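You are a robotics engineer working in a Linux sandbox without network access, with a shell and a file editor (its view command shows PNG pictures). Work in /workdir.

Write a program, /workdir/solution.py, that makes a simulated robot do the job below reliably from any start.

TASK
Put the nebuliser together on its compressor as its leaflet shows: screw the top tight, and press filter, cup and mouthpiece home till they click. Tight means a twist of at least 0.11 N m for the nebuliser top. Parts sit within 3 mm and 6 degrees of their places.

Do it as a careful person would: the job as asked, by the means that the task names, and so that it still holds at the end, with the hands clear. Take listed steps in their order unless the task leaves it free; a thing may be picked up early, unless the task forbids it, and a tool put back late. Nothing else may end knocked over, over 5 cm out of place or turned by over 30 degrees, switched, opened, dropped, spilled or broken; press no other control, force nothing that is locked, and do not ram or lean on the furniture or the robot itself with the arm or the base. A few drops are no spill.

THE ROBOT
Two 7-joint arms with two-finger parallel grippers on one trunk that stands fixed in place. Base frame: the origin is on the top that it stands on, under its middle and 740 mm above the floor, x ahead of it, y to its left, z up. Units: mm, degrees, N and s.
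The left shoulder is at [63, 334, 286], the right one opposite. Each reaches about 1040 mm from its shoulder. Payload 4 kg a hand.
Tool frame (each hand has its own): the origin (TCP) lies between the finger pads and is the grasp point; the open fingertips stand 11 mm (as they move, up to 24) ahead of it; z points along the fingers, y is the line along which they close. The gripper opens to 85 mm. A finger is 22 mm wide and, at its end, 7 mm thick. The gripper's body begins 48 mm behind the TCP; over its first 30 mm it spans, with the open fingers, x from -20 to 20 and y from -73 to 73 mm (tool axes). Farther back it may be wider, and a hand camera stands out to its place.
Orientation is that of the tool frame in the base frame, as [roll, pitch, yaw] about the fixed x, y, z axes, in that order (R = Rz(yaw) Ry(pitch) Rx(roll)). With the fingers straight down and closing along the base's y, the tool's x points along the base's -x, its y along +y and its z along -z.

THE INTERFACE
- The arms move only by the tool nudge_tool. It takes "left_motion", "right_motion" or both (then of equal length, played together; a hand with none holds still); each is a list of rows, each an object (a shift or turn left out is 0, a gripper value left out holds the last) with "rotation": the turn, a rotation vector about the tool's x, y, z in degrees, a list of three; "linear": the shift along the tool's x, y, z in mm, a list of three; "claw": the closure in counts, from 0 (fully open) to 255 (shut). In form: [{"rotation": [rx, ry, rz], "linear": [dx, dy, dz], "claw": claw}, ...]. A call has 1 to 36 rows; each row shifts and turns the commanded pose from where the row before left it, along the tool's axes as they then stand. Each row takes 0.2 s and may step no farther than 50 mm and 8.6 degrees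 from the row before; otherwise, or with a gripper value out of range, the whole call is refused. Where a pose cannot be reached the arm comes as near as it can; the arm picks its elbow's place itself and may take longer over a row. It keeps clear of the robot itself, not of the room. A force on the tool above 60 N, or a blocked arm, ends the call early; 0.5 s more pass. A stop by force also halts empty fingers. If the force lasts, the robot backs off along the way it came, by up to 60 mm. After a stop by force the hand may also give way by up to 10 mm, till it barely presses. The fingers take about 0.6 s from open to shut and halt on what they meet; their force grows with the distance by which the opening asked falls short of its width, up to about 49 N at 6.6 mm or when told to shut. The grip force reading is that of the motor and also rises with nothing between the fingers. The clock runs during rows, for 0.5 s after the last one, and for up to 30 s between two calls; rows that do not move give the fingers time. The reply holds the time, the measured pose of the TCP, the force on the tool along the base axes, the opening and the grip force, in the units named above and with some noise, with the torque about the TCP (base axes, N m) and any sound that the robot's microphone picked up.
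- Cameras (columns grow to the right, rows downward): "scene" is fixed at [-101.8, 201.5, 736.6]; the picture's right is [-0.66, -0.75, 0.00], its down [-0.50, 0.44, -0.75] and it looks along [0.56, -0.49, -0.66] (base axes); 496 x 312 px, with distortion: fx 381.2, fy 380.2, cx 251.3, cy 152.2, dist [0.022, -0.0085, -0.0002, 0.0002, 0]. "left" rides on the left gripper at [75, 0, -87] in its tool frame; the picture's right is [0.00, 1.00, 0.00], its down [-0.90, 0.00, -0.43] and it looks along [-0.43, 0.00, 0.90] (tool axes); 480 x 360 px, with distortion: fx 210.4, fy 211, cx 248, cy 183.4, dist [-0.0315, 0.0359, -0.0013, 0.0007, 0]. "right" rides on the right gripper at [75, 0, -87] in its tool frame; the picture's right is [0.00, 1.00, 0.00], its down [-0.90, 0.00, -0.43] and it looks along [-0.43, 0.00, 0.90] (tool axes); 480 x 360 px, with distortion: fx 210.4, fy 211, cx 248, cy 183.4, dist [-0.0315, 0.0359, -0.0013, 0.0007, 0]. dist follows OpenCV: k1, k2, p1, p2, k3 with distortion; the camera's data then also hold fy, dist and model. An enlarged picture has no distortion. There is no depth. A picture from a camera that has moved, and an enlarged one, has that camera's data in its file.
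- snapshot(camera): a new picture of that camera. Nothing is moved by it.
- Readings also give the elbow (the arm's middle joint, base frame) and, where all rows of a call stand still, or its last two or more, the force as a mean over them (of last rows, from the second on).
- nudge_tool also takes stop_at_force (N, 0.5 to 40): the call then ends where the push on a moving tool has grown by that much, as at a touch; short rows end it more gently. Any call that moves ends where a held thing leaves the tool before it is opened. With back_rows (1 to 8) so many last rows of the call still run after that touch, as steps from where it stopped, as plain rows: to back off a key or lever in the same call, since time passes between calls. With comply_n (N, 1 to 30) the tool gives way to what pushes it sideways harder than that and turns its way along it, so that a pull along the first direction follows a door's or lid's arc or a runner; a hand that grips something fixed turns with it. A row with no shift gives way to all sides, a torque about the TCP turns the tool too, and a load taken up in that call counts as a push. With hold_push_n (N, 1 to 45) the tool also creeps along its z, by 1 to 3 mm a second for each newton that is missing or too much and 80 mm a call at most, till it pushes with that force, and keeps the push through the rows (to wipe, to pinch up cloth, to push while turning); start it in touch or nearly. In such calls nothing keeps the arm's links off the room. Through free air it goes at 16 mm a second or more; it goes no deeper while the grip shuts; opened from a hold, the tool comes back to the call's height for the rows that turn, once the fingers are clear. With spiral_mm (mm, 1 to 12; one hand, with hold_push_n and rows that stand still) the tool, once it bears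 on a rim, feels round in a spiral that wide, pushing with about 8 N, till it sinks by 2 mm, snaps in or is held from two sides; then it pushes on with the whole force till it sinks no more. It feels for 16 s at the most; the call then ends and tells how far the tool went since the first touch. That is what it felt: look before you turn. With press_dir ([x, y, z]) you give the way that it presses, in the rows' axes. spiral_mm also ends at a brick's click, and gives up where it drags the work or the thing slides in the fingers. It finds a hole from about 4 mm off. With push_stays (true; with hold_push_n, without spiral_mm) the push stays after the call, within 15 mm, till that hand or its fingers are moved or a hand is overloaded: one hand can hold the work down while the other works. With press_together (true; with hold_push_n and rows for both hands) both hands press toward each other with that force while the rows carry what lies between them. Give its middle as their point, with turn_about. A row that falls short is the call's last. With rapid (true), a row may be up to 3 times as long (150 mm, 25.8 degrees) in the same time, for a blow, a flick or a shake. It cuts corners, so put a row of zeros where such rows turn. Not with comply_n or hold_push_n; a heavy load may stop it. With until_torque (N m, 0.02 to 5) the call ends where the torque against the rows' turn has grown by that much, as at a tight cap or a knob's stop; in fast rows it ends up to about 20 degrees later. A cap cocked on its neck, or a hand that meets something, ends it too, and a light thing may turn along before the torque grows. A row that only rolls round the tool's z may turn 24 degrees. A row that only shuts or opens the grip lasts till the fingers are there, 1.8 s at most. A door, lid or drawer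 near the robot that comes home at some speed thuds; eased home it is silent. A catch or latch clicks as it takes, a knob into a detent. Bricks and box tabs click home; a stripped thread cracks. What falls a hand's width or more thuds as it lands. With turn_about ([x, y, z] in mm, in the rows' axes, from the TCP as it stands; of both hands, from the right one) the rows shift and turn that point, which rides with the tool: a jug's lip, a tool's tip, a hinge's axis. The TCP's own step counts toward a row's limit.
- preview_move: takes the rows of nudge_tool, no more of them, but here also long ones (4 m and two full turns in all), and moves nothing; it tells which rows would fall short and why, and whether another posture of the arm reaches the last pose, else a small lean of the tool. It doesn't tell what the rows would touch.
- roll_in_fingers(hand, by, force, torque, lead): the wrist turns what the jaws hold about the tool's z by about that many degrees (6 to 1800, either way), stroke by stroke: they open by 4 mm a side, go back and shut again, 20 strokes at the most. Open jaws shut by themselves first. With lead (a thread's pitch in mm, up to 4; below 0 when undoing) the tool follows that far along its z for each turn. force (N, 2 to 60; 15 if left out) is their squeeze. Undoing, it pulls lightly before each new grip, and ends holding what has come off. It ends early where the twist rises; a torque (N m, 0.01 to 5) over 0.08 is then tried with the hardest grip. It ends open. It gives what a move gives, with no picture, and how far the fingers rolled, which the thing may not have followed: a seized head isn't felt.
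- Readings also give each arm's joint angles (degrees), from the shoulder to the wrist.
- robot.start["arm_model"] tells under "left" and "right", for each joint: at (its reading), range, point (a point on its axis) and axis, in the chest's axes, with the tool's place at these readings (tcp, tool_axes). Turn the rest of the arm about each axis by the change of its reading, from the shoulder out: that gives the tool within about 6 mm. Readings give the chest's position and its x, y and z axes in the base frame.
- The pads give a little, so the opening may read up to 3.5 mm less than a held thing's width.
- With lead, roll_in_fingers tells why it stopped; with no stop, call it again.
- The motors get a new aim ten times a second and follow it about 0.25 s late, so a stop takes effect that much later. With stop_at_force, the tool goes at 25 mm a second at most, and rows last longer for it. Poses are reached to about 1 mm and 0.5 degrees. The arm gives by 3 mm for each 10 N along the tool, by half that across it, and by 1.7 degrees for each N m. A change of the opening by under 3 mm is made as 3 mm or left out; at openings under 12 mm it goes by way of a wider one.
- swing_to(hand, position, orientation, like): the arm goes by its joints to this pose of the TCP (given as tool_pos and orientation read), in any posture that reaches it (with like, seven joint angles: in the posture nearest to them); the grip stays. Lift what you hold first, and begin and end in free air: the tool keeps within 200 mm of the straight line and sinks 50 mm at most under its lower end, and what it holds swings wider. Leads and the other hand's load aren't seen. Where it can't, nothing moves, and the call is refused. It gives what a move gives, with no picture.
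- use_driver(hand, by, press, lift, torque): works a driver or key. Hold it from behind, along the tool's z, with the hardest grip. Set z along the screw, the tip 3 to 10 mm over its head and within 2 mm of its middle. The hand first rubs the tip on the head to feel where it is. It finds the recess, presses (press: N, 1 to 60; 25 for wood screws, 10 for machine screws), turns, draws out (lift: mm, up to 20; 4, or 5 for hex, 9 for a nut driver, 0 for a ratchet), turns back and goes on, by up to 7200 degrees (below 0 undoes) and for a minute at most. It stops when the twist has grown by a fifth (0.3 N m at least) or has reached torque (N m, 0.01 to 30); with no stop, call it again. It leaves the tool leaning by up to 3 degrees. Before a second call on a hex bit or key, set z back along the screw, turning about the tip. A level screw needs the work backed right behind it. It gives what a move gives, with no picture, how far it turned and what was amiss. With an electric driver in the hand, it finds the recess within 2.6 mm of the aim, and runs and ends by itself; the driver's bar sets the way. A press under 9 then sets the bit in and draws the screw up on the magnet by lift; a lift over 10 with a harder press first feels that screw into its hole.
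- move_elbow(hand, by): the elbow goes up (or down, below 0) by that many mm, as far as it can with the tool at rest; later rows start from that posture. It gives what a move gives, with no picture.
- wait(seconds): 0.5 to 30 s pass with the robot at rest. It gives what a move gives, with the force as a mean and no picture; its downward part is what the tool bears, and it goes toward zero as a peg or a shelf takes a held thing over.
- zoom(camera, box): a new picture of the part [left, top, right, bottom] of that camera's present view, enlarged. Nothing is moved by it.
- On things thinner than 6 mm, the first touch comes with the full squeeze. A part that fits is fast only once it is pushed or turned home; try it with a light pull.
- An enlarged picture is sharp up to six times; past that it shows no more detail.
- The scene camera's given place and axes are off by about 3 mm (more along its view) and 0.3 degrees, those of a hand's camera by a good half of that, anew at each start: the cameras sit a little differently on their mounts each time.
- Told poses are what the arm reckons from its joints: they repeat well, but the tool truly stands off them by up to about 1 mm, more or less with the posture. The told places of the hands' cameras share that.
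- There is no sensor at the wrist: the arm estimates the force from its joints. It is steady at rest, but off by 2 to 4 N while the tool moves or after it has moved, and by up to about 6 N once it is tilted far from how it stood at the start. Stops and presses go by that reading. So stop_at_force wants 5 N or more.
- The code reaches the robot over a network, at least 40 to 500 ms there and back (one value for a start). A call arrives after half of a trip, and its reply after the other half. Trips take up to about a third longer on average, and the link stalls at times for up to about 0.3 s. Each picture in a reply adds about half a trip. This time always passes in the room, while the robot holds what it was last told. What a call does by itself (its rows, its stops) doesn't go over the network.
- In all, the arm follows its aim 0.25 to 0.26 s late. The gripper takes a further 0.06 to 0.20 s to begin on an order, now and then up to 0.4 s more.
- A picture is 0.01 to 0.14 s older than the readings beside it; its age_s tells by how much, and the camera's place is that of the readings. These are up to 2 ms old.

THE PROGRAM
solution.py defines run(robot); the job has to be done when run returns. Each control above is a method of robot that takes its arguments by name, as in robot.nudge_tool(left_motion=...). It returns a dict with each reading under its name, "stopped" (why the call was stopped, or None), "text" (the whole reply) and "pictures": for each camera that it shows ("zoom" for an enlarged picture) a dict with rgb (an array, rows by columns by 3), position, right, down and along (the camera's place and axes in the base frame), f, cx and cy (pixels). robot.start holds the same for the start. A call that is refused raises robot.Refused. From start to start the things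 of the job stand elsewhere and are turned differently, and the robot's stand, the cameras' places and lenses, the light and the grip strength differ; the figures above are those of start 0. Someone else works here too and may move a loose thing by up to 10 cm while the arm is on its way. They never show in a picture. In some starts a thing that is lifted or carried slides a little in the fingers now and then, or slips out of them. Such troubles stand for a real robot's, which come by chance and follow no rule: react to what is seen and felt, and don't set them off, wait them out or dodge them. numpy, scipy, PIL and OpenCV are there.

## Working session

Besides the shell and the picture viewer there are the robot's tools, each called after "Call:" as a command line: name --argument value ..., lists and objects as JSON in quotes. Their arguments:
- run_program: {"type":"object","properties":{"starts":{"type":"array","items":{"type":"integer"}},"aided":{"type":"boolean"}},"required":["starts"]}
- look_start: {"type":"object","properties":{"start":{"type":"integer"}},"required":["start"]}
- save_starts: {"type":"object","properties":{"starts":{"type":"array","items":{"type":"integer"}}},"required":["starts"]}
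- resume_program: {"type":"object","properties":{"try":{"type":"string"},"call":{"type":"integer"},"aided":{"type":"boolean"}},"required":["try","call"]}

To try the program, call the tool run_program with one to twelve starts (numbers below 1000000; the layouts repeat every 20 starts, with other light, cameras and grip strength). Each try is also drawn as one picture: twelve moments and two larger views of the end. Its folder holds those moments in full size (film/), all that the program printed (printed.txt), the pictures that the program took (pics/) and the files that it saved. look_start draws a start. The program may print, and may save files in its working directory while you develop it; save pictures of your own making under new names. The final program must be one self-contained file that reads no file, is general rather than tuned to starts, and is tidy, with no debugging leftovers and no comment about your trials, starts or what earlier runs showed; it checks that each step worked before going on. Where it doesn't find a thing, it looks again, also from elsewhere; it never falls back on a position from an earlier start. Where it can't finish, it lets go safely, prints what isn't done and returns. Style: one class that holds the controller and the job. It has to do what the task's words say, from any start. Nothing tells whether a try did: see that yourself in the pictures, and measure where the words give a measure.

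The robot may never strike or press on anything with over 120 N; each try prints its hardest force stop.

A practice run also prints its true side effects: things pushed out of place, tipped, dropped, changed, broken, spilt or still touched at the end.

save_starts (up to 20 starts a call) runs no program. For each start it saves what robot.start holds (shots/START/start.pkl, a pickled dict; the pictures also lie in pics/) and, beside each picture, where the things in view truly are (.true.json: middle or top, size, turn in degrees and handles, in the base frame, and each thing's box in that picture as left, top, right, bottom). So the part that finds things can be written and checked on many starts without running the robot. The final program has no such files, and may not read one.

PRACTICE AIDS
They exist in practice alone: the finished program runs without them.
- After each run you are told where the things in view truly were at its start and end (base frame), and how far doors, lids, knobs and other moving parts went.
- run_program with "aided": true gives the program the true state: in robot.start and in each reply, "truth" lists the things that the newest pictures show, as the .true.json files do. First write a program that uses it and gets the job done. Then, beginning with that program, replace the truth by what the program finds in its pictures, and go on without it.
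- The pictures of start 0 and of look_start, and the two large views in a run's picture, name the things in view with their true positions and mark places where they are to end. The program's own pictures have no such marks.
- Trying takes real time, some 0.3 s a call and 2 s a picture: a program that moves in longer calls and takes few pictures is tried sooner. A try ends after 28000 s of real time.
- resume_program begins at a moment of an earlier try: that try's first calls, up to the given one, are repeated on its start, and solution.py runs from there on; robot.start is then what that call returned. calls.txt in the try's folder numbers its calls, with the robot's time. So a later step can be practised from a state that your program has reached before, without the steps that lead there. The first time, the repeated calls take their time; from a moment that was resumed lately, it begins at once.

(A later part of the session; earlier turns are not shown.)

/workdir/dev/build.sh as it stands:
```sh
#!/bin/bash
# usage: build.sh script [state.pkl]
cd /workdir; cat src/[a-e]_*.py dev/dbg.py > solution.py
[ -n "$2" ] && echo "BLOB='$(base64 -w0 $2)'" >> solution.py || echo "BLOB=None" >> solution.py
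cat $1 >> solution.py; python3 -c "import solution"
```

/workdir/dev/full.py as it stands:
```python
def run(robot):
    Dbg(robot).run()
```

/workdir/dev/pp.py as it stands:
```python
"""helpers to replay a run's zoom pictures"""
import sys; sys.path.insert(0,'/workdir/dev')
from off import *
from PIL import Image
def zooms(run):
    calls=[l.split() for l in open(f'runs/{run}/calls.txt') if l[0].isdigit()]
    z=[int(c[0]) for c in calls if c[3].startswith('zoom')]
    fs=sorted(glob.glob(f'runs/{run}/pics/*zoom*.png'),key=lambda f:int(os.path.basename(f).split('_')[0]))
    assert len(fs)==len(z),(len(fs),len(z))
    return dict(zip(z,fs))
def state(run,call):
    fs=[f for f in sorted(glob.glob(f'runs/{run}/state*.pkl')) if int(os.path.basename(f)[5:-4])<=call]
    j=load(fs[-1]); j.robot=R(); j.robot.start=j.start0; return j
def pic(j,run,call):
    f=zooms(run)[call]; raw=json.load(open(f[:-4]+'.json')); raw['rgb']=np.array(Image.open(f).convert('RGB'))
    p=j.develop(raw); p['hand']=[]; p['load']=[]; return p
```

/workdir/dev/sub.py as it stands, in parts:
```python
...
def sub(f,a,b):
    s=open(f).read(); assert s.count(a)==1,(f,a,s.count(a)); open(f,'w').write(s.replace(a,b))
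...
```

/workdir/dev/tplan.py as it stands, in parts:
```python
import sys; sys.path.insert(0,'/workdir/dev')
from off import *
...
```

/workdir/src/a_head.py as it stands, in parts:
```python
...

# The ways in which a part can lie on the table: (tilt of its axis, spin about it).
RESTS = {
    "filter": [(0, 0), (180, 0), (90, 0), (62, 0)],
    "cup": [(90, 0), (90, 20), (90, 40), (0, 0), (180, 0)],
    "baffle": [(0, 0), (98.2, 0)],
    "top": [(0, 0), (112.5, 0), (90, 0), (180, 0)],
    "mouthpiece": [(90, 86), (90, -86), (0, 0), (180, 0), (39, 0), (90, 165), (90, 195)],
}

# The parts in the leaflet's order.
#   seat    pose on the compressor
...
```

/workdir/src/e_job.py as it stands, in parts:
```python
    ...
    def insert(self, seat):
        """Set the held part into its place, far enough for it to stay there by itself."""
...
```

```bash
cd /workdir && cat src/c_see.py | head -420
```

```text
    # ------------------------------------------------------------------ seeing

    def picture(self, point=None, span=None):
        """A picture of the hand's camera: the whole view, or this many mm around a point."""
        arm, tool = self.arms[self.hand], self.tool()
        size = arm["lens"]["size"]
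        middle, half = size / 2, size / 2
        if point is not None:
            camera = dict(arm["lens"], pose=tool @ arm["mount"])
            depth = max(apply(inverse(camera["pose"]), point)[2], 20)
            half = half * np.clip(span * camera["f"] / depth / size[1], 1 / MAX_ZOOM, 1)
            middle = np.clip(project(camera, point), half, size - half)
        box = np.clip(np.r_[middle - half, middle + half], 0, np.r_[size, size])
        picture = self.develop(self.order("zoom", camera=self.hand, box=box.tolist())["pictures"]["zoom"])
        picture["hand"] = [apply(tool, piece) for piece in hand_blocks(self.width())]
        picture["load"] = self.pieces(self.held, tool @ self.hold) if self.held else []
        return picture

    def develop(self, raw):
        pose = shift(raw["position"])
        pose[:3, :3] = Rotation.from_matrix(np.c_[raw["right"], raw["down"], raw["along"]]).as_matrix()
        rgb = np.ascontiguousarray(raw["rgb"], np.uint8)
        tone = cv2.GaussianBlur(np.log(rgb + np.float32(25)), (0, 0), 1.1)
        grain = max(float(np.median(length(tone[:, 2:] - tone[:, :-2]))) / 2, 0.002)
        return {"pose": pose @ self.camera_error, "f": raw["f"], "centre": np.array([raw["cx"], raw["cy"]]),
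                "size": np.array(rgb.shape[1::-1], float), "rgb": rgb, "tone": tone, "grain": grain}

    def layers(self, name):
        """A thing's convex pieces, front layer first; the compressor includes what is mounted on it."""
        if name != "compressor":
            return [SHAPES[name][PARTS[name]["sunk"] if name in self.mounted else 0:]]
        mounted = [apply(seat, piece) for part, seat in self.mounted.items() for piece in SHAPES[part]]
        return [SHAPES[name] + mounted, [HOUSING]]

    def pieces(self, name, pose):
        return [apply(pose, piece) for layer in self.layers(name) for piece in layer]

    def solids(self, name):
        return [bounding_solid(self.places[name], piece) for layer in self.layers(name) for piece in layer]

    def screens(self, picture, name, pose):
        """What may hide the thing: the hand, what it holds, and whatever the line of sight from it draws near."""
        if name == self.held:
            return picture["hand"]
        screens, eye = picture["hand"] + picture["load"], picture["pose"][:3, 3]
        middle = apply(pose, MIDDLE[name])
        start, onward = (np.r_[middle + step * unit(eye - middle), 0][None] for step in (0, 10))
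        for other in self.places.keys() - {name}:
            for piece, bounds in zip(self.pieces(other, self.places[other]), self.solids(other)):
                ahead = (piece.mean(0) - eye) @ picture["pose"][:3, 2] > 30
                if ahead and clearance(onward, [bounds]) < clearance(start, [bounds]):
                    screens.append(piece)
        return screens

    def edge_equations(self, name, pose, picture, screens, reach):
        """Weighted rows that tie small motions of the thing and of the camera to the edges found."""
        points, pixels, normals, share = outline(picture, self.layers(name), pose, screens)
        if len(points) < 15:
            return np.zeros((0, 12)), np.zeros(0), 0.0
        misses, found = nearest_edges(picture, pixels, normals, reach)
        axes, eye = picture["pose"][:3, :3], picture["pose"][:3, 3]
        local = (points - eye) @ axes
        pull = np.c_[normals, -(normals * local[:, :2]).sum(1) / local[:, 2]] @ axes.T * picture["f"] / local[:, 2:]
        rows = np.c_[pull, np.radians(np.cross(points - apply(pose, MIDDLE[name]), pull)),
                     -pull @ axes, -np.radians(np.cross(points - eye, pull)) @ axes]
        weights = found / np.hypot(1, misses / (reach / 3)) / (reach / 2)
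        quality = np.mean(found * np.exp(-(misses / 2) ** 2)) * min(1, share / (0.2 if name == "compressor" else 0.6))
        return rows * weights[:, None], misses * weights, quality

    def refine(self, name, pose, views, freedom, calibrate=False):
        """Fit a pose to (picture, screens) views; gives the pose, its quality and the camera's error."""
        prior = np.diag([0] * 6 + ([0.3] * 3 + [30.0] * 3 if calibrate else [1e9] * 6))
        prior[:6, :6] = np.linalg.inv(freedom)
        is_round = name in PARTS and not PARTS[name]["period"]
        total, error = np.zeros(12), np.eye(4)
        for reach in (24, 18, 14) * calibrate + (12, 9, 6, 5, 4, 3, 3, 3):
            rows, misses, qualities = zip(*(
                self.edge_equations(name, pose, dict(picture, pose=picture["pose"] @ error), screens, reach)
                for picture, screens in views))
            rows, misses = np.vstack(rows), np.hstack(misses)
            step = np.linalg.solve(rows.T @ rows + prior, rows.T @ misses - prior @ total)
            total += step
            middle, idle_spin = apply(pose, MIDDLE[name]), is_round * step[3:6] @ pose[:3, 2]
            pose = shift(middle + step[:3]) @ turn(step[3:6]) @ shift(-middle) @ pose @ turn(Z, -idle_spin)
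            error = shift(total[6:9]) @ turn(total[9:])
        return pose, min(qualities), error

    def match(self, name, guesses, picture, reach, freedom=None):
        """Slide each guessed pose over the picture by up to reach mm and refine the likeliest.

        Without a freedom of its own the thing is taken to rest on the table. Gives (pose, quality).
        """
        screens = self.screens(picture, name, guesses[0])
        depth = apply(inverse(picture["pose"]) @ guesses[0], MIDDLE[name])[2]
        cells = int(np.clip(reach * picture["f"] / max(depth, 20) / 3, 1, 60))
        if "edges" not in picture:
            picture["edges"] = edge_maps(picture)
        maps = [np.pad(evidence, cells + 1) for evidence in picture["edges"]]
        ranked = []
        for guess in guesses:
            _, pixels, normals, _ = outline(picture, self.layers(name), guess, screens, 7)
            if len(pixels) < 10:
                continue
            directions = np.round(bearing(normals.T) / 22.5).astype(int) % 8
            votes = sum(maps[direction][v:v + 2 * cells + 1, u:u + 2 * cells + 1]
                        for direction, (u, v) in zip(directions, np.round(pixels / 3).astype(int) + 1))
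            peaks = np.argwhere((votes == cv2.dilate(votes, np.ones((3, 3)))) & (votes > 0.7 * votes.max()))
            ranked += [(votes[v, u] / (len(pixels) + 10), guess, 3.0 * (np.array([u, v]) - cells)) for v, u in peaks]
        fits = [(guesses[0], 0.0)]
        for _, guess, slide in sorted(ranked, key=lambda entry: -entry[0])[:4]:
            middle = apply(guess, MIDDLE[name])
            offset, spread = picture["pose"][:3, :2] @ slide * depth / picture["f"], freedom
            if freedom is None:
                level = sight(picture, project(picture, middle) + slide, middle[2]) - middle
                offset = level if length(level) < 3 * length(offset) else offset * (1, 1, 0)
                spread = leeway(np.eye(4), (10, 10, 0.1 if self.calibrated else 1), (0.02, 0.02, 15),
                                guess[:3, 2], 10 * (name == "cup"))
            fits.append(self.refine(name, shift(offset) @ guess, [(picture, screens)], spread)[:2])
        return max(fits, key=lambda fit: fit[1])

    def spots(self, picture, name):
        """Places just over the table or the deck where the picture shows the thing's colour, likeliest first."""
        likeness, known = tint(picture, name), picture["hand"] + picture["load"]
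        for other, place in self.places.items():
            known += [apply(place, piece) for piece in self.layers(other)[0]]
        for piece in known:
            hull = cv2.convexHull(np.clip(project(picture, piece), -2000, 2000).astype(np.int32))
            cv2.polylines(cv2.fillConvexPoly(likeness, hull, 0), [hull], True, 0, 5)
        compressor = self.places.get("compressor")
        if compressor is not None:
            hull = cv2.convexHull(np.clip(project(picture, apply(compressor, HOUSING)), -2000, 2000).astype(np.int32))
            cv2.polylines(likeness, [hull], True, 0, 9)
        likeness = cv2.GaussianBlur(likeness, (0, 0), 6 if name in ("cup", "mouthpiece") else 3)
        rows, columns = np.nonzero((likeness == cv2.dilate(likeness, np.ones((15, 15)))) & (likeness > 0.025))
        spots = []
        for pixel in np.c_[columns, rows][np.argsort(-likeness[rows, columns])]:
            spot = sight(picture, pixel, SWITCH[2] if name == "compressor" else SPOT_HEIGHT)
            above = sight(picture, pixel, DECK + SPOT_HEIGHT)
            if compressor is not None and (np.abs(apply(inverse(compressor), above)) < HOUSING.max(0))[:2].all():
                spot = above
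            on_table = all(low < value < high for value, (low, high) in zip(spot, TABLE))
            if on_table and clearance(np.r_[spot, 0][None], self.fixtures) > 10:
                spots.append(spot)
        return spots

    def identify(self, name, spot):
        """Look closely at a spot and try every way in which the thing could lie there."""
        if name == "compressor":
            guesses = [shift(spot) @ turn(Z, yaw) @ inverse(shift(SWITCH)) for yaw in range(0, 360, 5)]
            return self.match(name, guesses, self.picture(spot, 270), 10)
        picture, place, fits = self.picture(spot, 120), spot - SPOT_HEIGHT * Z, []
        for tilt, spin in RESTS[name]:
            period = 360 if tilt % 180 else PARTS[name]["period"]
            guesses = [resting(name, place, heading, tilt, spin) for heading in range(0, period or 1, 6)]
            pose, quality = self.match(name, guesses, picture, 28)
            quality -= 0.08 * (tilt != RESTS[name][0][0] or spin > 90)
            quality -= 0.3 * (name == "filter" and shows_wrong_end(picture, pose))
            extent = len(outline(picture, self.layers(name), pose, self.screens(picture, name, pose))[0])
            fits.append((pose, quality, extent))
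        return max(fits, key=lambda fit: fit[1] + 0.2 * np.log1p(fit[2]))[:2]

    def search(self, name, spots, least=GOOD_FIT):
        for spot in spots:
            pose, quality = self.identify(name, spot)
            if quality > least:
                self.places[name] = pose
                return

    def confirm(self, name, reach=8):
        """Measure a thing anew where it was last seen and give the fit's quality; forget it if it isn't there."""
        place = grounded(name, self.places.pop(name))
        picture = self.picture(apply(place, MIDDLE[name]), 190 if name == "compressor" else 95)
        guesses = [place @ turn(Z, spin) for spin in ((0, -20, 20) if name == "cup" else (0,))]
        pose, quality = max((self.match(name, [guess], picture, reach) for guess in guesses), key=lambda fit: fit[1])
        if quality < (FAIR_FIT if min(gap(name, pose, guess) for guess in guesses) < 4 else GOOD_FIT):
            return 0.0
        self.places[name] = pose
        return quality

    def locate(self, name, reach=8):
        if not self.confirm(name, reach):
            raise RuntimeError(f"the {name} is no longer where it was")
        return self.places[name]

    def verify(self, name):
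        """From close by, make sure that a part lies as it seemed to from afar."""
        seen = self.places[name]
        quality = self.confirm(name, 12)
        if quality < SURE_FIT:
            self.search(name, [spot_of(name, seen)], max(quality + 0.03, GOOD_FIT))
        if name not in self.places or gap(name, levelled(name, self.places[name]), levelled(name, seen)) > 20:
            raise RuntimeError(f"the {name} doesn't lie as it was seen")
        return self.places[name]

    def find_leaflet(self, picture):
        """The leaflet's stand and the rail on the wall behind it, from the long edge where it meets the table."""
        xs, ys = np.arange(370.0, 590.0, 1.5), np.arange(-520.0, 150.0, 5.0)
        lines = []
        for slant in np.arange(-12, 12.1, 0.5):
            frame = shift(0, -180, 0) @ turn(Z, slant) @ shift(0, 180, 0)
            grid = np.stack(np.broadcast_arrays(xs[:, None], ys, 0.0), -1)
            grey = sample(picture["tone"], project(picture, apply(frame, grid))).mean(2)
            rise = cv2.blur(np.clip(grey[4:] - grey[:-4], -0.06, 0.06), (84, 1), borderType=cv2.BORDER_CONSTANT)
            lines += [(row.max(), x, frame @ shift(x, ys[row.argmax()], 0)) for row, x in zip(rise, xs[2:])]
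        strongest = max(line[0] for line in lines)
        nearest = min(x for strength, x, _ in lines if strength > 0.75 * strongest)
        foot = max((line for line in lines if line[1] < nearest + 8), key=lambda line: line[0])[2]
        return [solid(foot @ turn(Y, 28) @ shift(97, 0, 100), 100, 235, 205),
                solid(shift(foot[0, 3] + 245, -770, 360), 100, 400, 70)]
```

```bash
cd /workdir && cat src/d_plan.py
```

```text
    # ------------------------------------------------------------------ planning

    def obstacles(self, ignored=None):
        return sum((self.solids(name) for name in self.places if name != ignored), self.fixtures + self.clutter)

    def room(self, tools, width, solids, load=()):
        """How near the hand and its load (points in the tool frame) come to the solids, and to the table."""
        spheres = np.vstack([hand_spheres(width), *(np.r_[point, 0] for point in load)])
        spheres = np.vstack([np.c_[apply(tool, spheres[:, :3]), spheres[:, 3]] for tool in tools])
        return clearance(spheres, solids), (spheres[:, 2] - spheres[:, 3]).min()

    def detours(self, goal):
        """Lists of poses to pass on the way to the goal, the lowest first, so that nothing can fall far."""
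        random, start, end = np.random.default_rng(self.tries), self.sense("joint angles"), self.joints(goal)
        for height in (0, 85, 120, 170, 230, 300) if "compressor" in self.places else (260, 200):
            ends = itertools.product(departures(self.tool(), height), departures(goal, height))
            yield from sorted((first + last[::-1] for first, last in ends), key=len)
            for count in range(60 if height > (0 if self.held else 190) else 0):
                aside, share = random.uniform((-100, -100, 0), (60, 100, 70)) * (count >= 30), random.uniform(0.2, 0.8)
                ends = departures(self.tool(), height, aside), departures(goal, height, aside)
                first, last = (ways[random.integers(len(ways))] for ways in ends)
                pose = self.chain(start + (end - start) * random.normal(share, 0.15, 7))[-1]
                spot = random.normal(((1 - share) * self.tool() + share * goal)[:2, 3], 80)
                pose[:3, 3] = *np.clip(spot, *WORKSPACE), height
                yield first + [righted(pose, random.random())] + last[::-1]

    def route(self, goal, margin=15):
        """Poses through which the arm can swing to the goal untouched; none if there is no such way."""
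        solids = self.obstacles()
        load = np.vstack(self.pieces(self.held, self.hold))[::5] if self.held else ()
        margin = min(margin, *self.room([self.tool(), goal], self.width(), solids, load)) - 2
        for detour in self.detours(goal) if self.joints(goal) is not None else ():
            postures = [self.sense("joint angles")] + [self.joints(pose) for pose in detour + [goal]]
            if all(posture is not None for posture in postures):
                steps = np.vstack([np.linspace(a, b, int(np.abs(b - a).max() / 3) + 3)
                                   for a, b in itertools.pairwise(postures)])
                if min(self.room([self.chain(step)[-1] for step in steps], self.width(), solids, load)) > margin:
                    return detour + [goal]
        return []

    def travel(self, goal):
        route = self.route(goal) or self.route(goal, margin=6)
        if not route:
            raise RuntimeError("there is no free way for the arm")
        for pose in route:
            self.swing(pose)

    def effort(self, tool, width, solids, rise=LIFT):
        """How awkward it is to work at this pose, with room behind it and over it; infinite if it can't be done."""
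        tools = [tool, tool @ up(-HOVER), up(rise) @ tool]
        postures = [self.joints(pose) for pose in tools]
        if any(posture is None for posture in postures) or np.ptp(postures, axis=0).max() > 45:
            return np.inf
        free, floor = self.room(tools + [(tool + pose) / 2 for pose in tools[1:]], width + JAW_PLAY, solids)
        if free < (2 if self.held else 3) or floor < 1.2:
            return np.inf
        extreme = np.abs(postures).max(0)
        strain = np.maximum(extreme - (90, 90, 0, 136, 110, 105, 130), 0).sum()
        lean = angle_between(tool[:3, 2], -Z)
        return 60 / min(free, 25) + lean ** 2 / 200 + 30 * abs(tool[2, 1]) + strain / 3 + extreme[6] / 40

    def whim(self):
        """A random cost that grows with the tries on a part, so that a fruitless choice isn't repeated for ever."""
        return 4 * max(self.tries - 2, 0) * self.random.random()

    def grasps(self, name, place, steepest=180):
        """The ways to take a part that lies so, with the hand so far off its axis at most: (effort, tool, width)."""
        pitches = [pitch for pitch in (*range(-180, 180, 10), -135, -45, 45, 135) if abs(pitch) <= steepest]
        ways = [(shift(point) @ hand_down(spin, pitch) @ up(depth - fingertip(width)), width,
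                 8 * (-70 < pitch < 0) + 8 * rank)
                for rank, (point, width, depth, spins) in enumerate(PARTS[name]["grips"])
                for spin, pitch in itertools.product(spins or range(0, 360, 15), pitches)]
        if abs(place[2, 2]) < 0.2 and steepest >= 90:
            width = tallness(name)
            ways += [(up(width / 2) @ turn(Z, spin) @ turn(X, side) @ up(9 - fingertip(width)), width, 20)
                     for spin, side in itertools.product(range(0, 360, 10), (-90, 90))]
        frame, floor, solids, grasps = levelled(name, place), lowest(name, place), self.obstacles(name), []
        for grasp, width, dislike in ways:
            tool = frame @ grasp
            if tool[2, 2] < -0.55 and abs(tool[2, 1]) < min(width / 80, 0.3):
                tool = up(max(floor + 2.5 - lowest_fingertip(tool, width), 0)) @ tool
                grasps.append((self.effort(tool, width, solids) + dislike, tool, width))
        return sorted((grasp for grasp in grasps if np.isfinite(grasp[0])), key=lambda grasp: grasp[0])

    def best_seat(self, name, hold, width):
        """(effort, pose on the compressor) of the handiest among a part's equally good seats, if held so."""
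        part, view = PARTS[name], unit(self.arms[self.hand]["mount"][:3, 3] - apply(hold, MIDDLE[name]))
        if angle_between(hold[:3, 2], -Z) > 32 or angle_between(hold[:3, 2], view) < 20:
            return np.inf, None
        solids, seats = self.obstacles(name), []
        for yaw in range(0, 360, part["period"] or 15):
            seat = part["seat"] @ turn(Z, yaw)
            tool = self.places["compressor"] @ seat @ inverse(hold)
            seats.append((self.effort(up(3) @ tool, width, solids, part["entry"] + LIFT), seat))
        return min(seats, key=lambda seat: seat[0])

    def best_grasp(self, name):
        """The easiest grasp, if possible one with which the part needn't be laid down again: (tool, width) or None."""
        grasps = self.grasps(name, self.places[name])
        holds = [(name, inverse(tool) @ self.places[name], width) for _, tool, width in grasps]
        onward = [self.best_seat(*hold)[0] for hold in holds]
        if np.isinf(onward).all():
            onward = [releases(*hold)[0][0] for hold in holds]
        costs = [grasp[0] + cost + self.whim() for grasp, cost in zip(grasps, onward)]
        best = [grasps[index][1:] for index in np.argsort(costs)[:4]]
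        return next(((tool, width) for tool, width in best if self.route(tool @ up(-HOVER))), None)

    def best_shove(self, name):
        """First and last pose of a push with the shut fingers that gives a part more room, or None."""
        place, solids, choices = self.places[name], self.obstacles(name), []
        corners = np.vstack(self.pieces(name, place))
        points, tip = np.c_[corners, np.zeros(len(corners))], spot_of(name, place) - 7 * Z
        for heading, distance in itertools.product(range(0, 360, 15), (30, 60, 90)):
            way = turn(Z, heading)[:, 0]
            free = [clearance(points + share * distance * way, solids) for share in (0, 0.25, 0.5, 1)]
            if min(free) < min(free[0] - 3, 5):
                continue
            start = tip + (((corners - tip) @ way[:3]).min() - 18) * way[:3]
            stray = length((tip + distance * way[:3])[:2] - np.mean(WORKSPACE, axis=0))
            for yaw, lean in itertools.product(range(0, 360, 90), (0, 25)):
                tools = [shift(start + share * (distance + 8) * way[:3]) @ hand_down(heading + yaw, lean)
                         @ up(-fingertip(0)) for share in (0, 0.5, 1)]
                effort = max(self.effort(tool, -JAW_PLAY, solids) for tool in tools)
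                choices.append((effort + (stray + distance) / 8 - min(free[-1], 40) + self.whim(), tools[::2]))
        best = [ends for cost, ends in sorted(choices, key=lambda choice: choice[0])[:4] if np.isfinite(cost)]
        return next((ends for ends in best if self.route(ends[0] @ up(-HOVER))), None)

    def free_spots(self):
        """Places on the table with room around them and in easy reach, best first."""
        solids, shoulder, hand = self.obstacles(), self.arms["right"]["shoulder"], self.tool()[:3, 3]

        def merit(spot):
            free = clearance(np.array([[*spot, 10, 0], [*spot, 100, 20]]), solids)
            reach = sum(self.reaches(np.r_[spot, 30], arm) for arm in self.arms)
            return min(free, 90) + min(length(spot - shoulder[:2]) - 275, 0) + 10 * reach - length(spot - hand[:2]) / 25

        spots, grid = [], itertools.product(*np.linspace(*WORKSPACE, 17).T)
        for spot in sorted(map(np.array, grid), key=merit, reverse=True):
            if all(length(spot - other) > 55 for other in spots) and clearance(np.array([[*spot, 10, 0]]), solids) > 45:
                spots.append(spot)
        return [np.r_[spot, 0] for spot in spots[:5]]

    def stopover(self):
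        """A pose on the table in which the held part can be left, as near to upright as the hand allows."""
        solids, spots = self.obstacles(), self.free_spots()
        for _, tilt, release in releases(self.held, self.hold, self.width()):
            choices = []
            for (rank, spot), heading in itertools.product(enumerate(spots), range(0, 360, 30)):
                place = shift(spot) @ turn(Z, heading) @ release
                effort = self.effort(up(3) @ place @ inverse(self.hold), self.width(), solids)
                if np.isfinite(effort):
                    onward = self.grasps(self.held, place, max(tilt - 39, 1))
                    choices.append((effort + (onward[0][0] if onward else 80) + 2 * rank + self.whim(), place))
            routes = [(cost, place, self.route(up(LIFT) @ place @ inverse(self.hold)))
                      for cost, place in sorted(choices, key=lambda choice: choice[0])[:3]]
            choices = [(cost + max(pose[2, 3] for pose in route) / 10, place) for cost, place, route in routes if route]
            if choices:
                return min(choices, key=lambda choice: choice[0])[1]
        raise RuntimeError(f"there is no room to lay the {self.held} down")
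```

```bash
cd /workdir && cat src/e_job.py; cat dev/dbg.py; cat dev/x8.py; cat dev/sum.sh; cat dev/sub.py
```

```text
    # ------------------------------------------------------------------ handling

    def change_hands(self):
        self.travel(LOOKOUTS[0])
        self.swing(PARKS[self.hand])
        self.hand, self.idle_hand = self.idle_hand, self.hand
        self.camera_error, self.calibrated = np.eye(4), False
        self.swing(LOOKOUTS[0])

    def missing(self):
        names = sorted(SHAPES, key=lambda name: name in ("cup", "mouthpiece"))
        return [name for name in names if name not in (*self.places, *self.mounted, self.held)]

    def survey(self):
        """Look the table over until everything is found; after several fruitless tries, begin from elsewhere."""
        for count, index in enumerate(np.roll(range(len(LOOKOUTS)), min(3 - self.tries, 0))):
            if self.joints(LOOKOUTS[index]) is None or (count and not self.missing()):
                continue
            self.travel(LOOKOUTS[index])
            picture = self.picture()
            if index == 0:
                self.overview = picture
            for name, place in list(self.places.items()):
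                if outline(picture, self.layers(name), place, self.screens(picture, name, place))[3] > 0.7:
                    self.confirm(name, 12)
            for name in self.missing():
                self.search(name, self.spots(picture, name)[:6])
        if self.overview:
            self.clutter = [solid(shift(spot[:2], 0), 26, 13) for spot in self.spots(self.overview, "clutter")]
        if "compressor" not in self.places:
            raise RuntimeError("the compressor is nowhere to be seen")

    def calibrate(self):
        """Find how the hand's camera sits on its mount from three views of the compressor."""
        place, views = grounded("compressor", self.places["compressor"]), []
        middle = apply(place, MIDDLE["compressor"])
        for aside, height in ((-85, 200), (85, 200), (0, 290)):
            height += 40 * ("cup" in self.mounted)
            self.travel(shift(middle[:2], height) @ hand_down(self.facing(middle) + aside) @ shift(-20, 0, 0))
            self.order("wait", seconds=0.5)
            picture = self.picture(middle, 170)
            views.append((picture, self.screens(picture, "compressor", place)))
        freedom = leeway(np.eye(4), (10, 10, 0.01), (0.01, 0.01, 5))
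        pose, quality, error = self.refine("compressor", place, views, freedom, calibrate=True)
        if quality < FAIR_FIT:
            raise RuntimeError("the views of the compressor don't agree")
        self.places["compressor"], self.camera_error, self.calibrated = pose, error, True

    def check_hold(self):
        """Make sure that the part is still between the fingers, and see whether it has slid."""
        self.check_grip()
        name, tool = self.held, self.tool()
        expected = tool @ self.hold
        picture = self.picture(apply(expected, MIDDLE[name]), 95)
        pinch = tool @ up(fingertip(self.width()) - 8)
        guesses = [pinch @ turn(Y, tip) @ inverse(pinch) @ expected for tip in sorted(range(-40, 41, 5), key=abs)]
        freedom = leeway(tool, (2, 0.3, 2), (0.3, 1.5, 0.3), expected[:3, 2], 8)
        fits = [self.refine(name, expected, [(picture, picture["hand"])], freedom / 400)[:2],
                self.match(name, [expected], picture, 8, freedom), self.match(name, guesses, picture, 15, freedom)]
        if max(quality for _, quality in fits) < GOOD_FIT:
            away = unit(apply(expected, MIDDLE[name]) - picture["pose"][:3, 3])
            fits += [self.match(name, [shift(slide * away) @ guess for guess in guesses[:7]], picture, 18, freedom)
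                     for slide in (-16, -8, 8, 16, 24)]
        pose, quality = max(fits, key=lambda fit: fit[1] - 0.08 * np.log1p(gap(name, fit[0], expected)))
        if quality > (FAIR_FIT if gap(name, pose, expected) < 8 else GOOD_FIT):
            self.hold = inverse(tool) @ pose

    def pick(self, name, tool, width):
        grasp = inverse(levelled(name, self.places[name])) @ tool

        def target(place):
            """The grasp on the part as it now lies; a standing cup is taken by two facets, so that it won't turn."""
            held_by = inverse(place) @ levelled(name, place) @ grasp
            askew = bearing(held_by[:3, 1]) % CUP_FACET - CUP_FACET / 2
            return place @ turn(Z, -askew if name == "cup" and place[2, 2] > 0.99 else 0) @ held_by

        self.jaws(width + JAW_PLAY)
        self.travel(tool @ up(-HOVER))
        self.approach(target(self.verify(name)) @ up(-HOVER / 2))
        self.approach(target(self.locate(name, 5)))
        place = self.locate(name, 3)
        self.jaws(width - 9)
        if not self.gripping() or abs(self.width() - width) > 5:
            raise RuntimeError(f"the fingers didn't get the {name}")
        place = self.places.pop(name) if self.confirm(name, 4) else place
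        self.held, self.hold = name, inverse(self.tool()) @ place
        if self.glide(up(LIFT) @ self.aim, stop_at_force=10) and self.gripping():
            self.held = None
            raise RuntimeError(f"the {name} is stuck")
        self.check_hold()

    def let_go(self):
        self.jaws(self.width() + JAW_PLAY)
        self.held = None
        self.withdraw()

    def lay_down(self):
        name, place = self.held, self.stopover()
        self.travel(up(LIFT) @ place @ inverse(self.hold))
        self.check_hold()
        if not self.glide(up(8) @ place @ inverse(self.hold), settle=2, stop_at_force=10):
            self.glide(up(-4) @ place @ inverse(self.hold), stride=1.5, stop_at_force=6)
        self.check_grip()
        self.let_go()
        self.search(name, [spot_of(name, grounded(name, place))])

    def shove(self, name, first, last):
        self.jaws(0)
        self.travel(first @ up(-HOVER))
        self.verify(name)
        self.approach(first)
        del self.places[name]
        self.glide(last, stride=3, stop_at_force=8)
        self.glide(shift(5 * unit(first[:3, 3] - last[:3, 3])) @ self.aim)
        self.withdraw()

    def get_at(self, name):
        """A part can't be grasped: try with the other hand, and failing that, push it into the open."""
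        shove = self.stumped and lowest(name, self.places[name]) < DECK / 2 and self.best_shove(name)
        self.stumped = not shove
        if shove:
            self.shove(name, *shove)
        else:
            self.change_hands()

    # ------------------------------------------------------------------ assembling

    def insert(self, seat):
        """Set the held part into its place, far enough for it to stay there by itself."""
        name, part = self.held, PARTS[self.held]

        def above(height):
            return up(height) @ self.places["compressor"] @ seat @ inverse(self.hold)

        def stands_out():
            self.locate("compressor")
            self.check_hold()
            return self.tool()[2, 3] - above(0)[2, 3]

        self.travel(above(part["entry"] + LIFT))
        for _ in range(4):
            stands_out()
            goal = above(part["entry"] + 4)
            if gap(name, self.aim @ self.hold, goal @ self.hold) < 0.7 or self.glide(goal, settle=2, stop_at_force=10):
                break
        self.glide(above(-5), stride=2, stop_at_force=8)
        height = stands_out()
        if height > part["play"]:
            self.nudge([{}] * 3, hold_push_n=9, spiral_mm=3, press_dir=(-self.tool()[2, :3]).tolist())
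            self.aim = self.tool()
            height = stands_out()
        if height > part["play"]:
            self.glide(up(LIFT) @ self.aim, stride=6)
            self.lay_down()
            raise RuntimeError(f"the {name} didn't go into its place")
        if height > WOBBLY_HEIGHT:
            self.glide(above(-3), stride=2, stop_at_force=20)
            height = stands_out()
        self.mounted[name] = part["seat"] @ up(height)
        self.let_go()

    def over(self, name, height, width=0.0):
        """The upright pose with the fingertips this high over a part's seat."""
        point = apply(self.places["compressor"] @ PARTS[name]["seat"], (0, 0, height + fingertip(width)))
        return shift(point) @ hand_down(self.facing(point))

    def inspect(self, name):
        """Make sure that a part sits in its place; gives its height over the seat. If askew, it counts as loose."""
        part = PARTS[name]
        self.travel(self.over(name, tallness(name) + HOVER))
        seat = self.locate("compressor") @ part["seat"]
        picture = self.picture(apply(seat, (0, 0, 0.7 * tallness(name))), 100)
        self.mounted[name] = part["seat"]
        spins = range(-36, 37, 6) if part["period"] == 360 else [0]
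        freedom = leeway(seat, (0.1, 0.1, 3), (0.05, 0.05, 0.05 + max(spins)))
        view = picture, picture["hand"] + [apply(seat, piece) for piece in SHAPES[name][1:part["sunk"]]]
        pose, quality, _ = max(
            (self.refine(name, seat @ up(height) @ turn(Z, spin), [view], freedom)
             for height, spin in itertools.product(range(0, part["entry"], 4), spins)), key=lambda fit: fit[1])
        error = inverse(seat) @ pose
        seen = quality > FAIR_FIT and error[2, 3] > -5
        straight = length(error[:2, 3]) < PLACE_TOLERANCE and length(rotation_vector(error)) < TURN_TOLERANCE
        if seen and straight and error[2, 3] < part["play"]:
            self.mounted[name] = part["seat"] @ up(error[2, 3])
            return error[2, 3]
        if not self.clicked and not self.screwed:
            del self.mounted[name]
            tips = [tip * turn(Z, heading)[:3, 0] for tip in (0, 12, 24) for heading in range(0, 360 if tip else 1, 45)]
            guesses = [seat @ up(part["play"]) @ turn(tip) @ turn(Z, spin)
                       for tip in tips for spin in range(0, part["period"] or 1, 10)]
            askew, quality = self.match(name, guesses, picture, 15, leeway(seat, (3, 3, 3), (3, 3, 8)))
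            if seen or quality > GOOD_FIT:
                self.places[name] = pose if seen else askew
        raise RuntimeError(f"the {name} doesn't sit in its place")

    def press(self, name):
        """Push a part home with the fingertips, harder step by step, until it clicks."""
        height, width = self.inspect(name), PARTS[name]["press"]
        home = self.over(name, tallness(name), width)
        self.jaws(width)
        self.approach(up(height + 6) @ home)
        self.locate("compressor", 3)
        unloaded = self.sense("ft_force")
        for _ in range(18):
            push = self.sense("ft_force") - unloaded
            height = self.tool()[2, 3] - home[2, 3]
            if push[2] > (SEATING_PUSH if self.clicked else PRESS_LIMIT) or height < -4:
                break
            self.glide(shift(0.2 * push[:2] * (push[2] > 6), -3) @ self.aim, stride=3, settle=2)
        self.glide(up(height + 5) @ home, stride=8)
        self.glide(up(HOVER) @ home)
        if abs(height) > (PLACE_TOLERANCE if self.clicked else 0.6):
            raise RuntimeError(f"the {name} didn't click home")

    def stroke(self, width):
        """Grip the top and give it a turn of the wrist, in small steps near the thread's end; tells if it is tight.

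        It is tight when the twist stays well over the drift of its reading, or takes the compressor along.
        """
        heading, home = self.locate("compressor", 3)[:3, 0], self.over("top", 2, width)
        angle, twist, resisted = -80, 0.0, False

        def pose(ahead, push=2.0):
            left = max(THREAD_TURN - self.screwed - ahead, 0)
            return up(THREAD_LEAD * left / 360 - push) @ home @ turn(Z, angle + ahead)

        self.glide(pose(0, push=0))
        self.jaws(0)
        if abs(self.width() - width) > 4:
            raise RuntimeError("the fingers didn't get the top")
        self.glide(pose(0))
        while angle < 80:
            free_run = 0 if resisted else min(80 - angle, THREAD_TURN - 45 - self.screwed)
            if free_run > 8:
                resisted = self.glide(pose(free_run), twist=6, until_torque=0.35)
            else:
                self.glide(pose(4), twist=2)
            turned = rotation_vector(inverse(home) @ self.aim)[2].round() - angle
            angle, self.screwed = angle + turned, self.screwed + turned
            last_twist, twist = twist, self.sense("ft_torque")[2]
            last_heading, heading = heading, self.locate("compressor")[:3, 0]
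            if min(twist, last_twist) > TIGHT_TWIST or angle_between(heading, last_heading) > 2:
                if free_run <= 8:
                    return True
                resisted = True
        self.glide(pose(0, push=0))
        self.jaws(width + JAW_PLAY)
        return False

    def screw(self):
        width = PARTS["top"]["grips"][0][1]
        height = self.inspect("top")
        self.jaws(width + JAW_PLAY)
        self.approach(self.over("top", height + 2, width))
        if not any(self.stroke(width) for _ in range(6)):
            raise RuntimeError("the top doesn't get tight")
        self.let_go()
        if self.inspect("top") > PLACE_TOLERANCE:
            raise RuntimeError("the top stands too high")

    # ------------------------------------------------------------------ the job

    def advance(self, name):
        """Do the next things that this part needs, as far as they go in one run."""
        if self.hand == "left" and not self.held and self.tries % 5 == 0:
            self.change_hands()
        if self.tries and self.tries % 4 == 0:
            self.places.pop(name, None)
        self.survey()
        if not self.calibrated:
            self.calibrate()
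        if not self.held:
            grasp = self.best_grasp(name) if name in self.places else None
            if name in self.places and not grasp:
                return self.get_at(name)
            self.stumped = False
            can_swap = not grasp or self.reaches(apply(self.places[name], MIDDLE[name]), self.idle_hand)
            if can_swap and self.joints(self.over(name, 5)) is None:
                return self.change_hands()
            if grasp:
                self.pick(name, *grasp)
        if self.held:
            effort, seat = self.best_seat(name, self.hold, self.width())
            if np.isinf(effort):
                return self.lay_down()
            self.insert(seat)
        if name == "top":
            self.screw()
        elif "press" in PARTS[name]:
            self.press(name)
        else:
            self.inspect(name)
        self.mounted[name] = PARTS[name]["seat"]
        self.done.append(name)

    def back_off(self):
        """Go back to free air; a part that the hand carries stays in it."""
        if self.gripping() and not self.held:
            self.jaws(self.width() + JAW_PLAY)
        self.glide(shift(self.refuge[:3, 3] - self.aim[:3, 3]) @ self.aim)
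        self.check_grip()

    def attempt(self, step, *arguments):
        """Try a step; after a setback, say so and get the hand clear."""
        try:
            step(*arguments)
        except RuntimeError as setback:
            print(f"Setback: {setback}.")
            with contextlib.suppress(RuntimeError):
                self.back_off()

    def get_ready(self):
        self.swing(PARKS[self.idle_hand], self.idle_hand)
        self.swing(LOOKOUTS[0])
        self.fixtures += self.find_leaflet(self.picture())

    def run(self):
        self.attempt(self.get_ready)
        for name in PARTS:
            self.tries, self.clicked, self.screwed = 0, False, 0.0
            while name not in self.done and self.tries < MOST_TRIES:
                self.attempt(self.advance, name)
                self.tries += 1
            if name not in self.done:
                break
        for _ in range(3):
            if self.held:
                self.attempt(self.lay_down)
        self.attempt(self.travel, LOOKOUTS[0])
        undone = [name for name in PARTS if name not in self.done]
        print(f"Not done: {', '.join(undone)}." if undone else "The nebuliser is put together.")


import pickle, time, base64, sys, traceback
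from PIL import Image, ImageDraw
np.set_printoptions(precision=2, suppress=True, linewidth=170)
def P6(M): return np.r_[M[:3,3],rotation_vector(M)].round(2)
class Dbg(NebuliserJob):
    calls=0
    def log(s,*a):
        with open('log.txt','a') as f: print(f"[{s.calls} {s.reading['clock']:.0f}s]",*a,file=f)
    def order(s,control,**kw):
        r=NebuliserJob.order(s,control,**kw); s.calls+=1; h=s.hand
        ex=[l[:110] for l in r['text'].split('\n') if not l.startswith(('left_','right_','chest','clock','right joints','left joints'))]
        if control=='zoom':
            s.tr={t['name'].split()[-1]:t for t in r.get('truth',[])}
            s.seen=getattr(s,'seen',{})
            for k,t in s.tr.items():
                if k in SHAPES:
                    if k in s.seen and k!=s.held and length(np.subtract(t['centre'],s.seen[k][0]))>15 and not s.seen[k][2]: s.log('MOVED',k,s.seen[k][:2],t['centre'],t['tilt'])
                    s.seen[k]=(t['centre'],s.calls,k==s.held)
            if 'heard' in r['text']: s.log('zoom',ex)
            return r
        R=s.reading; s.line=' '.join(map(str,[R[h+'_tool_pos'],R[h+'_orientation'],'F',R[h+'_ft_force'],'Tz',R[h+'_ft_torque'][2],'w',R[h+'_width'],R[h+'_gripper_force'],ex or '']))
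        s.log(control[:5],''.join(k[:4]+' ' for k in kw if k not in('right_motion','left_motion','position','orientation','like','hand')),s.line); return r
    def draw(s,name,pose,q,picture,tag):
        im=picture['rgb'].copy()
        for a in outline(picture,s.layers(name),pose,picture['hand'] if tag=='in' else s.screens(picture,name,pose))[1]: cv2.circle(im,(int(round(a[0])),int(round(a[1]))),1,(255,0,0),-1)
        Image.fromarray(im).save(f'm{s.calls:03d}_{name[:4]}_{tag}{q*100:.0f}.jpg',quality=85)
    def match(s,name,guesses,picture,*a,**k):
        pose,q=NebuliserJob.match(s,name,guesses,picture,*a,**k); s.lastpic=picture
        who=sys._getframe(1).f_code.co_name
        if who=='inspect':
            s.report(who,name,pose,q,guesses[0])
        return pose,q
    def picture(s,*a):
        s.lastpic=NebuliserJob.picture(s,*a); s.fits=[]; return s.lastpic
    def refine(s,*a,**k):
        r=NebuliserJob.refine(s,*a,**k); s.fits.append(r); return r
    def report(s,who,name,pose,q,old):
        s.draw(name,pose,q,s.lastpic,who[:2]); t=s.tr.get(name); e=''
        if t:
            c=np.vstack(SHAPES[name]); c=(0,0,46) if name=='compressor' else (c.max(0)+c.min(0))/2
            e=f"err {(apply(pose,c)-t['centre']).round(1)} tilt {angle_between(pose[:3,2],Z):.0f}/{t['tilt']}"
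            if t['tilt']<10 and name in('cup','mouthpiece'): e+=f" yaw {(bearing(pose[:3,0])-t['yaw']+15)%30-15:.1f}"
        s.log('  FIT',who,name[:4],f'q{q:.2f}',(apply(pose,MIDDLE[name])-apply(old,MIDDLE[name])).round(1),rotation_vector(inverse(old)@pose).round(1),e)
    def confirm(s,name,*a):
        old=s.places[name]; r=NebuliserJob.confirm(s,name,*a); p,q,_=max(s.fits+[(old,0,0)],key=lambda f:f[1]); s.report('conf' if r else 'LOST',name,p,q,old); return r
    def check_hold(s):
        old=s.tool()@s.hold; NebuliserJob.check_hold(s); p=s.tool()@s.hold
        s.report('hold',s.held,p,min(s.fits,key=lambda f:gap(s.held,f[0],p))[1],old)
    def inspect(s,name):
        try: return NebuliserJob.inspect(s,name)
        finally:
            if 'compressor' in s.places and s.fits:
                p,q,_=max(s.fits,key=lambda f:f[1]); s.report('insp',name,p,q,s.places['compressor']@PARTS[name]['seat'])
    def identify(s,name,spot,*a):
        pose,q=NebuliserJob.identify(s,name,spot,*a); s.log('  ID',name,f'q{q:.2f}',apply(pose,MIDDLE[name]).round(1),f'tilt {angle_between(pose[:3,2],Z):.0f}')
        if q>0.5: s.draw(name,pose,q,s.lastpic,'id')
        return pose,q
    def truth(s,*names):
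        r=s.robot.snapshot(camera='scene'); s.calls+=1
        return [(t['name'].split()[-1],t['centre'],t['yaw'],t['tilt'],t['foot_top_z']) for t in r.get('truth',[]) if t['name'].split()[-1] in names]
    def save(s,tag=''):
        d={k:v for k,v in s.__dict__.items() if k not in('robot','lastpic','fits')}; d['reading']={k:v for k,v in s.reading.items() if k!='pictures'}
        d['arms']={h:dict(a,lens={k:v for k,v in a['lens'].items() if k not in('rgb','tone')}) for h,a in s.arms.items()}
        d['start0']={k:s.robot.start[k] for k in('arm_model','chest position')}
        pickle.dump(d,open(f'state{s.calls:03d}{tag}.pkl','wb'))
    @classmethod
    def load(c,robot,blob):
        s=c.__new__(c); s.__dict__.update(pickle.loads(base64.b64decode(blob))); s.robot=robot; robot.start.update(s.start0); return s
def _trace(fn):
    base=getattr(NebuliserJob,fn)
    def f(s,*a,**k):
        s.log('>>',fn,*[x for x in a if isinstance(x,str)])
        if fn in('advance','insert','press','screw','lay_down'): s.save()
        t=time.process_time()
        try: r=base(s,*a,**k)
        except RuntimeError as e:
            if fn=='advance': s.log('!!',e); print(f'[{s.calls}]',end=' ')
            raise
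        if fn=='calibrate': s.log('CAM',P6(s.camera_error))
        if fn=='stopover': s.log('   ->',r[:3,3].round(),f'tilt {angle_between(r[:3,2],Z):.0f} cpu {time.process_time()-t:.1f}'); print(f'({s.held[:3]})',end=' ')
        if fn=='best_grasp' and r: s.log('   ->',f'lean {angle_between(r[0][:3,2],-Z):.0f} w {r[1]} cpu {time.process_time()-t:.1f}',s.joints(r[0]).round())
        if fn=='change_hands': print('(hands changed)')
        return r
    setattr(Dbg,fn,f)
for _f in 'advance survey calibrate pick insert press screw lay_down stopover best_grasp change_hands back_off shove'.split(): _trace(_f)
from pp import *
import time
for run,calls in(('032_start68',(53,57,70,74,104,120,141,186,199)),('032_start47',(63,67,85,98,203,216,239))):
    import re
    L=open(f'runs/{run}/log.txt').read()
    for c in calls:
        m=re.search(r'\[%d \d+s\]\s+ID (\w+) q([\d.]+) \[([^]]*)\] tilt (\d+)'%c,L); p=np.array(m[3].split(),float)
        j=state(run,c); j.held=None; j.places.pop('filter',None); P=pic(j,run,c); j.picture=lambda *a:P
        pose,q=j.identify('filter',np.r_[p[:2],16+78*(p[2]>50)]); print(c,m[2],m[4],'->',round(q,2),round(angle_between(pose[:3,2],Z)),end=' | ')
    print()
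for c in (285,310,330):
    j=state('032_start68',c); print(j.hand,j.tries,list(j.places))
    if 'cup' in j.places:
        t=time.time(); s=j.best_shove('cup'); print(time.time()-t, s and [(x[:3,3],x[:3,2]) for x in s], j.places['cup'][:3,2:].T)
#!/bin/bash
python3 - "$@" <<'PY'
import sys,glob,re
for d in sorted(glob.glob(f'/workdir/runs/{sys.argv[1]}_start*'),key=lambda d:int(d.split('start')[1])):
    L=open(d+'/log.txt').read()
    ins=' '.join(f"{n[0]}{q[1:]}/{float(v.split()[2]):.1f}" for n,q,v in re.findall(r'FIT insp (\w+) q([\d.]+) \[([^]]*)\]',L)[:9])
    S=L.split('>> screw')[-1].split('>> advance mouth')[0]
    tz=re.findall(r'nudge.* Tz ([-\d.]+) w 4[345]',S)[-3:]
    mq=sorted((q,a,n) for a,n,q in re.findall(r'FIT (conf|hold) (\w+) q([\d.]+)',L) if (a,n)!=('hold','baff'))[:2]
    print(d.split('_')[-1],ins,'| spir',L.count('spir'),'snaps',L.count('snap'),'Tz',*tz,'| minq',*[' '.join(m) for m in mq],'|',re.findall(r'\[\d+ (\d+s)\]',L)[-1])
PY
A,B,C,D,E_=('/workdir/src/'+n for n in('a_head.py','b_ctl.py','c_see.py','d_plan.py','e_job.py'))
def sub(f,a,b):
    s=open(f).read(); assert s.count(a)==1,(f,a,s.count(a)); open(f,'w').write(s.replace(a,b))
def between(f,a,b,new):
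    s=open(f).read(); i=s.index(a); k=s.index(b,i) if b else len(s); open(f,'w').write(s[:i]+new+s[k:])
```

```bash
cd /workdir && cat > /tmp/e1.py <<'EOF'
import sys; sys.path.insert(0,'/workdir/dev')
from sub import *
sub(A,'''# The ways in which a part can lie on the table: (tilt of its axis, spin about it).
''','''# The ways in which a part can lie on the table: (tilt of its axis, spin about it), and how many of them are usual.
''')
sub(A,'''(39, 0), (90, 165), (90, 195)],
}
''','''(39, 0), (90, 165), (90, 195)],
}
USUAL_RESTS = {"filter": 2, "cup": 3, "baffle": 1, "top": 1, "mouthpiece": 2}
''')
sub(C,'''        for tilt, spin in RESTS[name]:
            period''','''        for rank, (tilt, spin) in enumerate(RESTS[name]):
            period''')
sub(C,'''0.08 * (tilt != RESTS[name][0][0] or spin > 90)''','''0.08 * (rank >= USUAL_RESTS[name])''')
EOF
python3 /tmp/e1.py && dev/build.sh dev/full.py && cd dev && python3 x8.py; ls ../runs/032_start68/*.pkl; grep -n ">>\|!!" ../runs/032_start68/log.txt | sed -n 30,120p
```

```text
53 0.80 0 -> 0.75 180 | 57 0.71 0 -> 0.76 180 | 70 0.84 0 -> 0.81 180 | 74 0.68 0 -> 0.75 180 | 104 0.79 0 -> 0.86 180 | 120 0.73 180 -> 0.82 180 | 141 0.78 90 -> 0.78 90 | 186 0.83 0 -> 0.83 0 | 199 0.81 0 -> 0.8 0 | 
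63 0.77 0 -> 0.49 180 | 67 0.74 0 -> 0.78 180 | 85 0.80 0 -> 0.86 180 | 98 0.73 0 -> 0.76 180 | 203 0.92 0 -> 0.78 180 | 216 0.71 180 -> 0.8 180 | 239 0.81 90 -> 0.81 90 | 
right 2 ['mouthpiece', 'top', 'baffle', 'compressor']
left 3 ['mouthpiece', 'top', 'baffle', 'compressor', 'cup']
0.7741930484771729 [(array([ 381.2, -194.8,   32.7]), array([-0.,  0., -1.])), (array([ 417.9, -185. ,   32.7]), array([-0.,  0., -1.]))] [[   0.7    0.7    0. ]
 [ 409.8 -203.    18.8]]
right 4 ['baffle', 'mouthpiece', 'top', 'compressor', 'cup']
0.8839802742004395 [(array([ 386.2, -205.7,   32.5]), array([-0.1,  0.4, -0.9])), (array([ 422.9, -195.9,   32.5]), array([-0.1,  0.4, -0.9]))] [[   0.7    0.7    0. ]
 [ 412.3 -204.2   20.8]]
../runs/032_start68/state004.pkl
../runs/032_start68/state043.pkl
../runs/032_start68/state045.pkl
../runs/032_start68/state062.pkl
../runs/032_start68/state079.pkl
../runs/032_start68/state094.pkl
../runs/032_start68/state113.pkl
../runs/032_start68/state132.pkl
../runs/032_start68/state141.pkl
../runs/032_start68/state157.pkl
../runs/032_start68/state176.pkl
../runs/032_start68/state186.pkl
../runs/032_start68/state207.pkl
../runs/032_start68/state222.pkl
../runs/032_start68/state237.pkl
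../runs/032_start68/state253.pkl
../runs/032_start68/state262.pkl
../runs/032_start68/state281.pkl
../runs/032_start68/state284.pkl
../runs/032_start68/state296.pkl
../runs/032_start68/state321.pkl
../runs/032_start68/state357.pkl
../runs/032_start68/state388.pkl
../runs/032_start68/state414.pkl
../runs/032_start68/state437.pkl
../runs/032_start68/state464.pkl
../runs/032_start68/state487.pkl
../runs/032_start68/state516.pkl
../runs/032_start68/state535.pkl
../runs/032_start68/state570.pkl
../runs/032_start68/state579.pkl
../runs/032_start68/state596.pkl
../runs/032_start68/state606.pkl
../runs/032_start68/state626.pkl
../runs/032_start68/state644.pkl
../runs/032_start68/state660.pkl
../runs/032_start68/state676.pkl
../runs/032_start68/state693.pkl
../runs/032_start68/state708.pkl
../runs/032_start68/state720.pkl
../runs/032_start68/state786.pkl
../runs/032_start68/state800.pkl
../runs/032_start68/state807.pkl
../runs/032_start68/state821.pkl
../runs/032_start68/state831.pkl
../runs/032_start68/state848.pkl
../runs/032_start68/state865.pkl
130:[104 121s] >> pick filter
139:[112 136s] !! the filter is no longer where it was
140:[112 136s] >> back_off
142:[113 138s] >> advance filter
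143:[113 138s] >> survey
150:[120 142s] >> best_grasp filter
152:[120 142s] >> pick filter
165:[132 161s] >> lay_down
166:[132 161s] >> stopover
177:[141 181s] >> advance filter
178:[141 181s] >> survey
187:[150 190s] >> best_grasp filter
189:[150 190s] >> pick filter
197:[156 204s] !! the filter is no longer where it was
198:[156 204s] >> back_off
200:[157 206s] >> advance filter
201:[157 206s] >> survey
207:[163 214s] >> best_grasp filter
209:[163 214s] >> pick filter
223:[176 237s] >> lay_down
224:[176 237s] >> stopover
236:[186 257s] >> advance filter
237:[186 257s] >> survey
246:[195 268s] >> best_grasp filter
248:[195 268s] >> pick filter
261:[207 288s] >> insert
277:[222 305s] >> press filter
293:[237 324s] >> advance cup
294:[237 324s] >> survey
299:[242 326s] >> best_grasp cup
301:[242 326s] >> pick cup
313:[253 342s] >> lay_down
314:[253 342s] >> stopover
325:[262 363s] >> advance cup
326:[262 363s] >> survey
334:[270 375s] >> best_grasp cup
336:[270 375s] >> pick cup
348:[281 392s] >> insert
351:[283 396s] !! the cup has slipped out of the hand
352:[283 396s] >> back_off
354:[284 397s] >> advance cup
355:[284 397s] >> survey
361:[290 401s] >> best_grasp cup
362:[290 401s] >> change_hands
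369:[296 420s] >> advance cup
370:[296 420s] >> survey
376:[302 421s] >> calibrate
388:[315 453s] >> best_grasp cup
389:[315 453s] >> change_hands
396:[321 474s] >> advance cup
397:[321 474s] >> survey
413:[338 488s] >> calibrate
425:[351 519s] >> best_grasp cup
426:[351 519s] >> change_hands
433:[357 538s] >> advance cup
434:[357 538s] >> change_hands
441:[363 555s] >> survey
447:[369 558s] >> calibrate
459:[382 587s] >> best_grasp cup
460:[382 587s] >> change_hands
467:[388 606s] >> advance cup
468:[388 606s] >> survey
474:[394 610s] >> calibrate
487:[408 644s] >> best_grasp cup
488:[408 644s] >> change_hands
495:[414 664s] >> advance cup
496:[414 664s] >> survey
501:[419 667s] >> calibrate
512:[431 693s] >> best_grasp cup
513:[431 693s] >> change_hands
520:[437 712s] >> advance cup
521:[437 712s] >> survey
528:[444 718s] >> calibrate
541:[458 755s] >> best_grasp cup
542:[458 755s] >> change_hands
549:[464 776s] >> advance cup
550:[464 776s] >> survey
555:[469 777s] >> calibrate
566:[481 804s] >> best_grasp cup
567:[481 804s] >> change_hands
574:[487 823s] >> advance cup
575:[487 823s] >> change_hands
582:[493 841s] >> survey
587:[498 843s] >> calibrate
598:[510 868s] >> best_grasp cup
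599:[510 868s] >> change_hands
606:[516 888s] >> advance cup
607:[516 888s] >> survey
608:[516 888s] >> calibrate
620:[529 918s] >> best_grasp cup
621:[529 918s] >> change_hands
```

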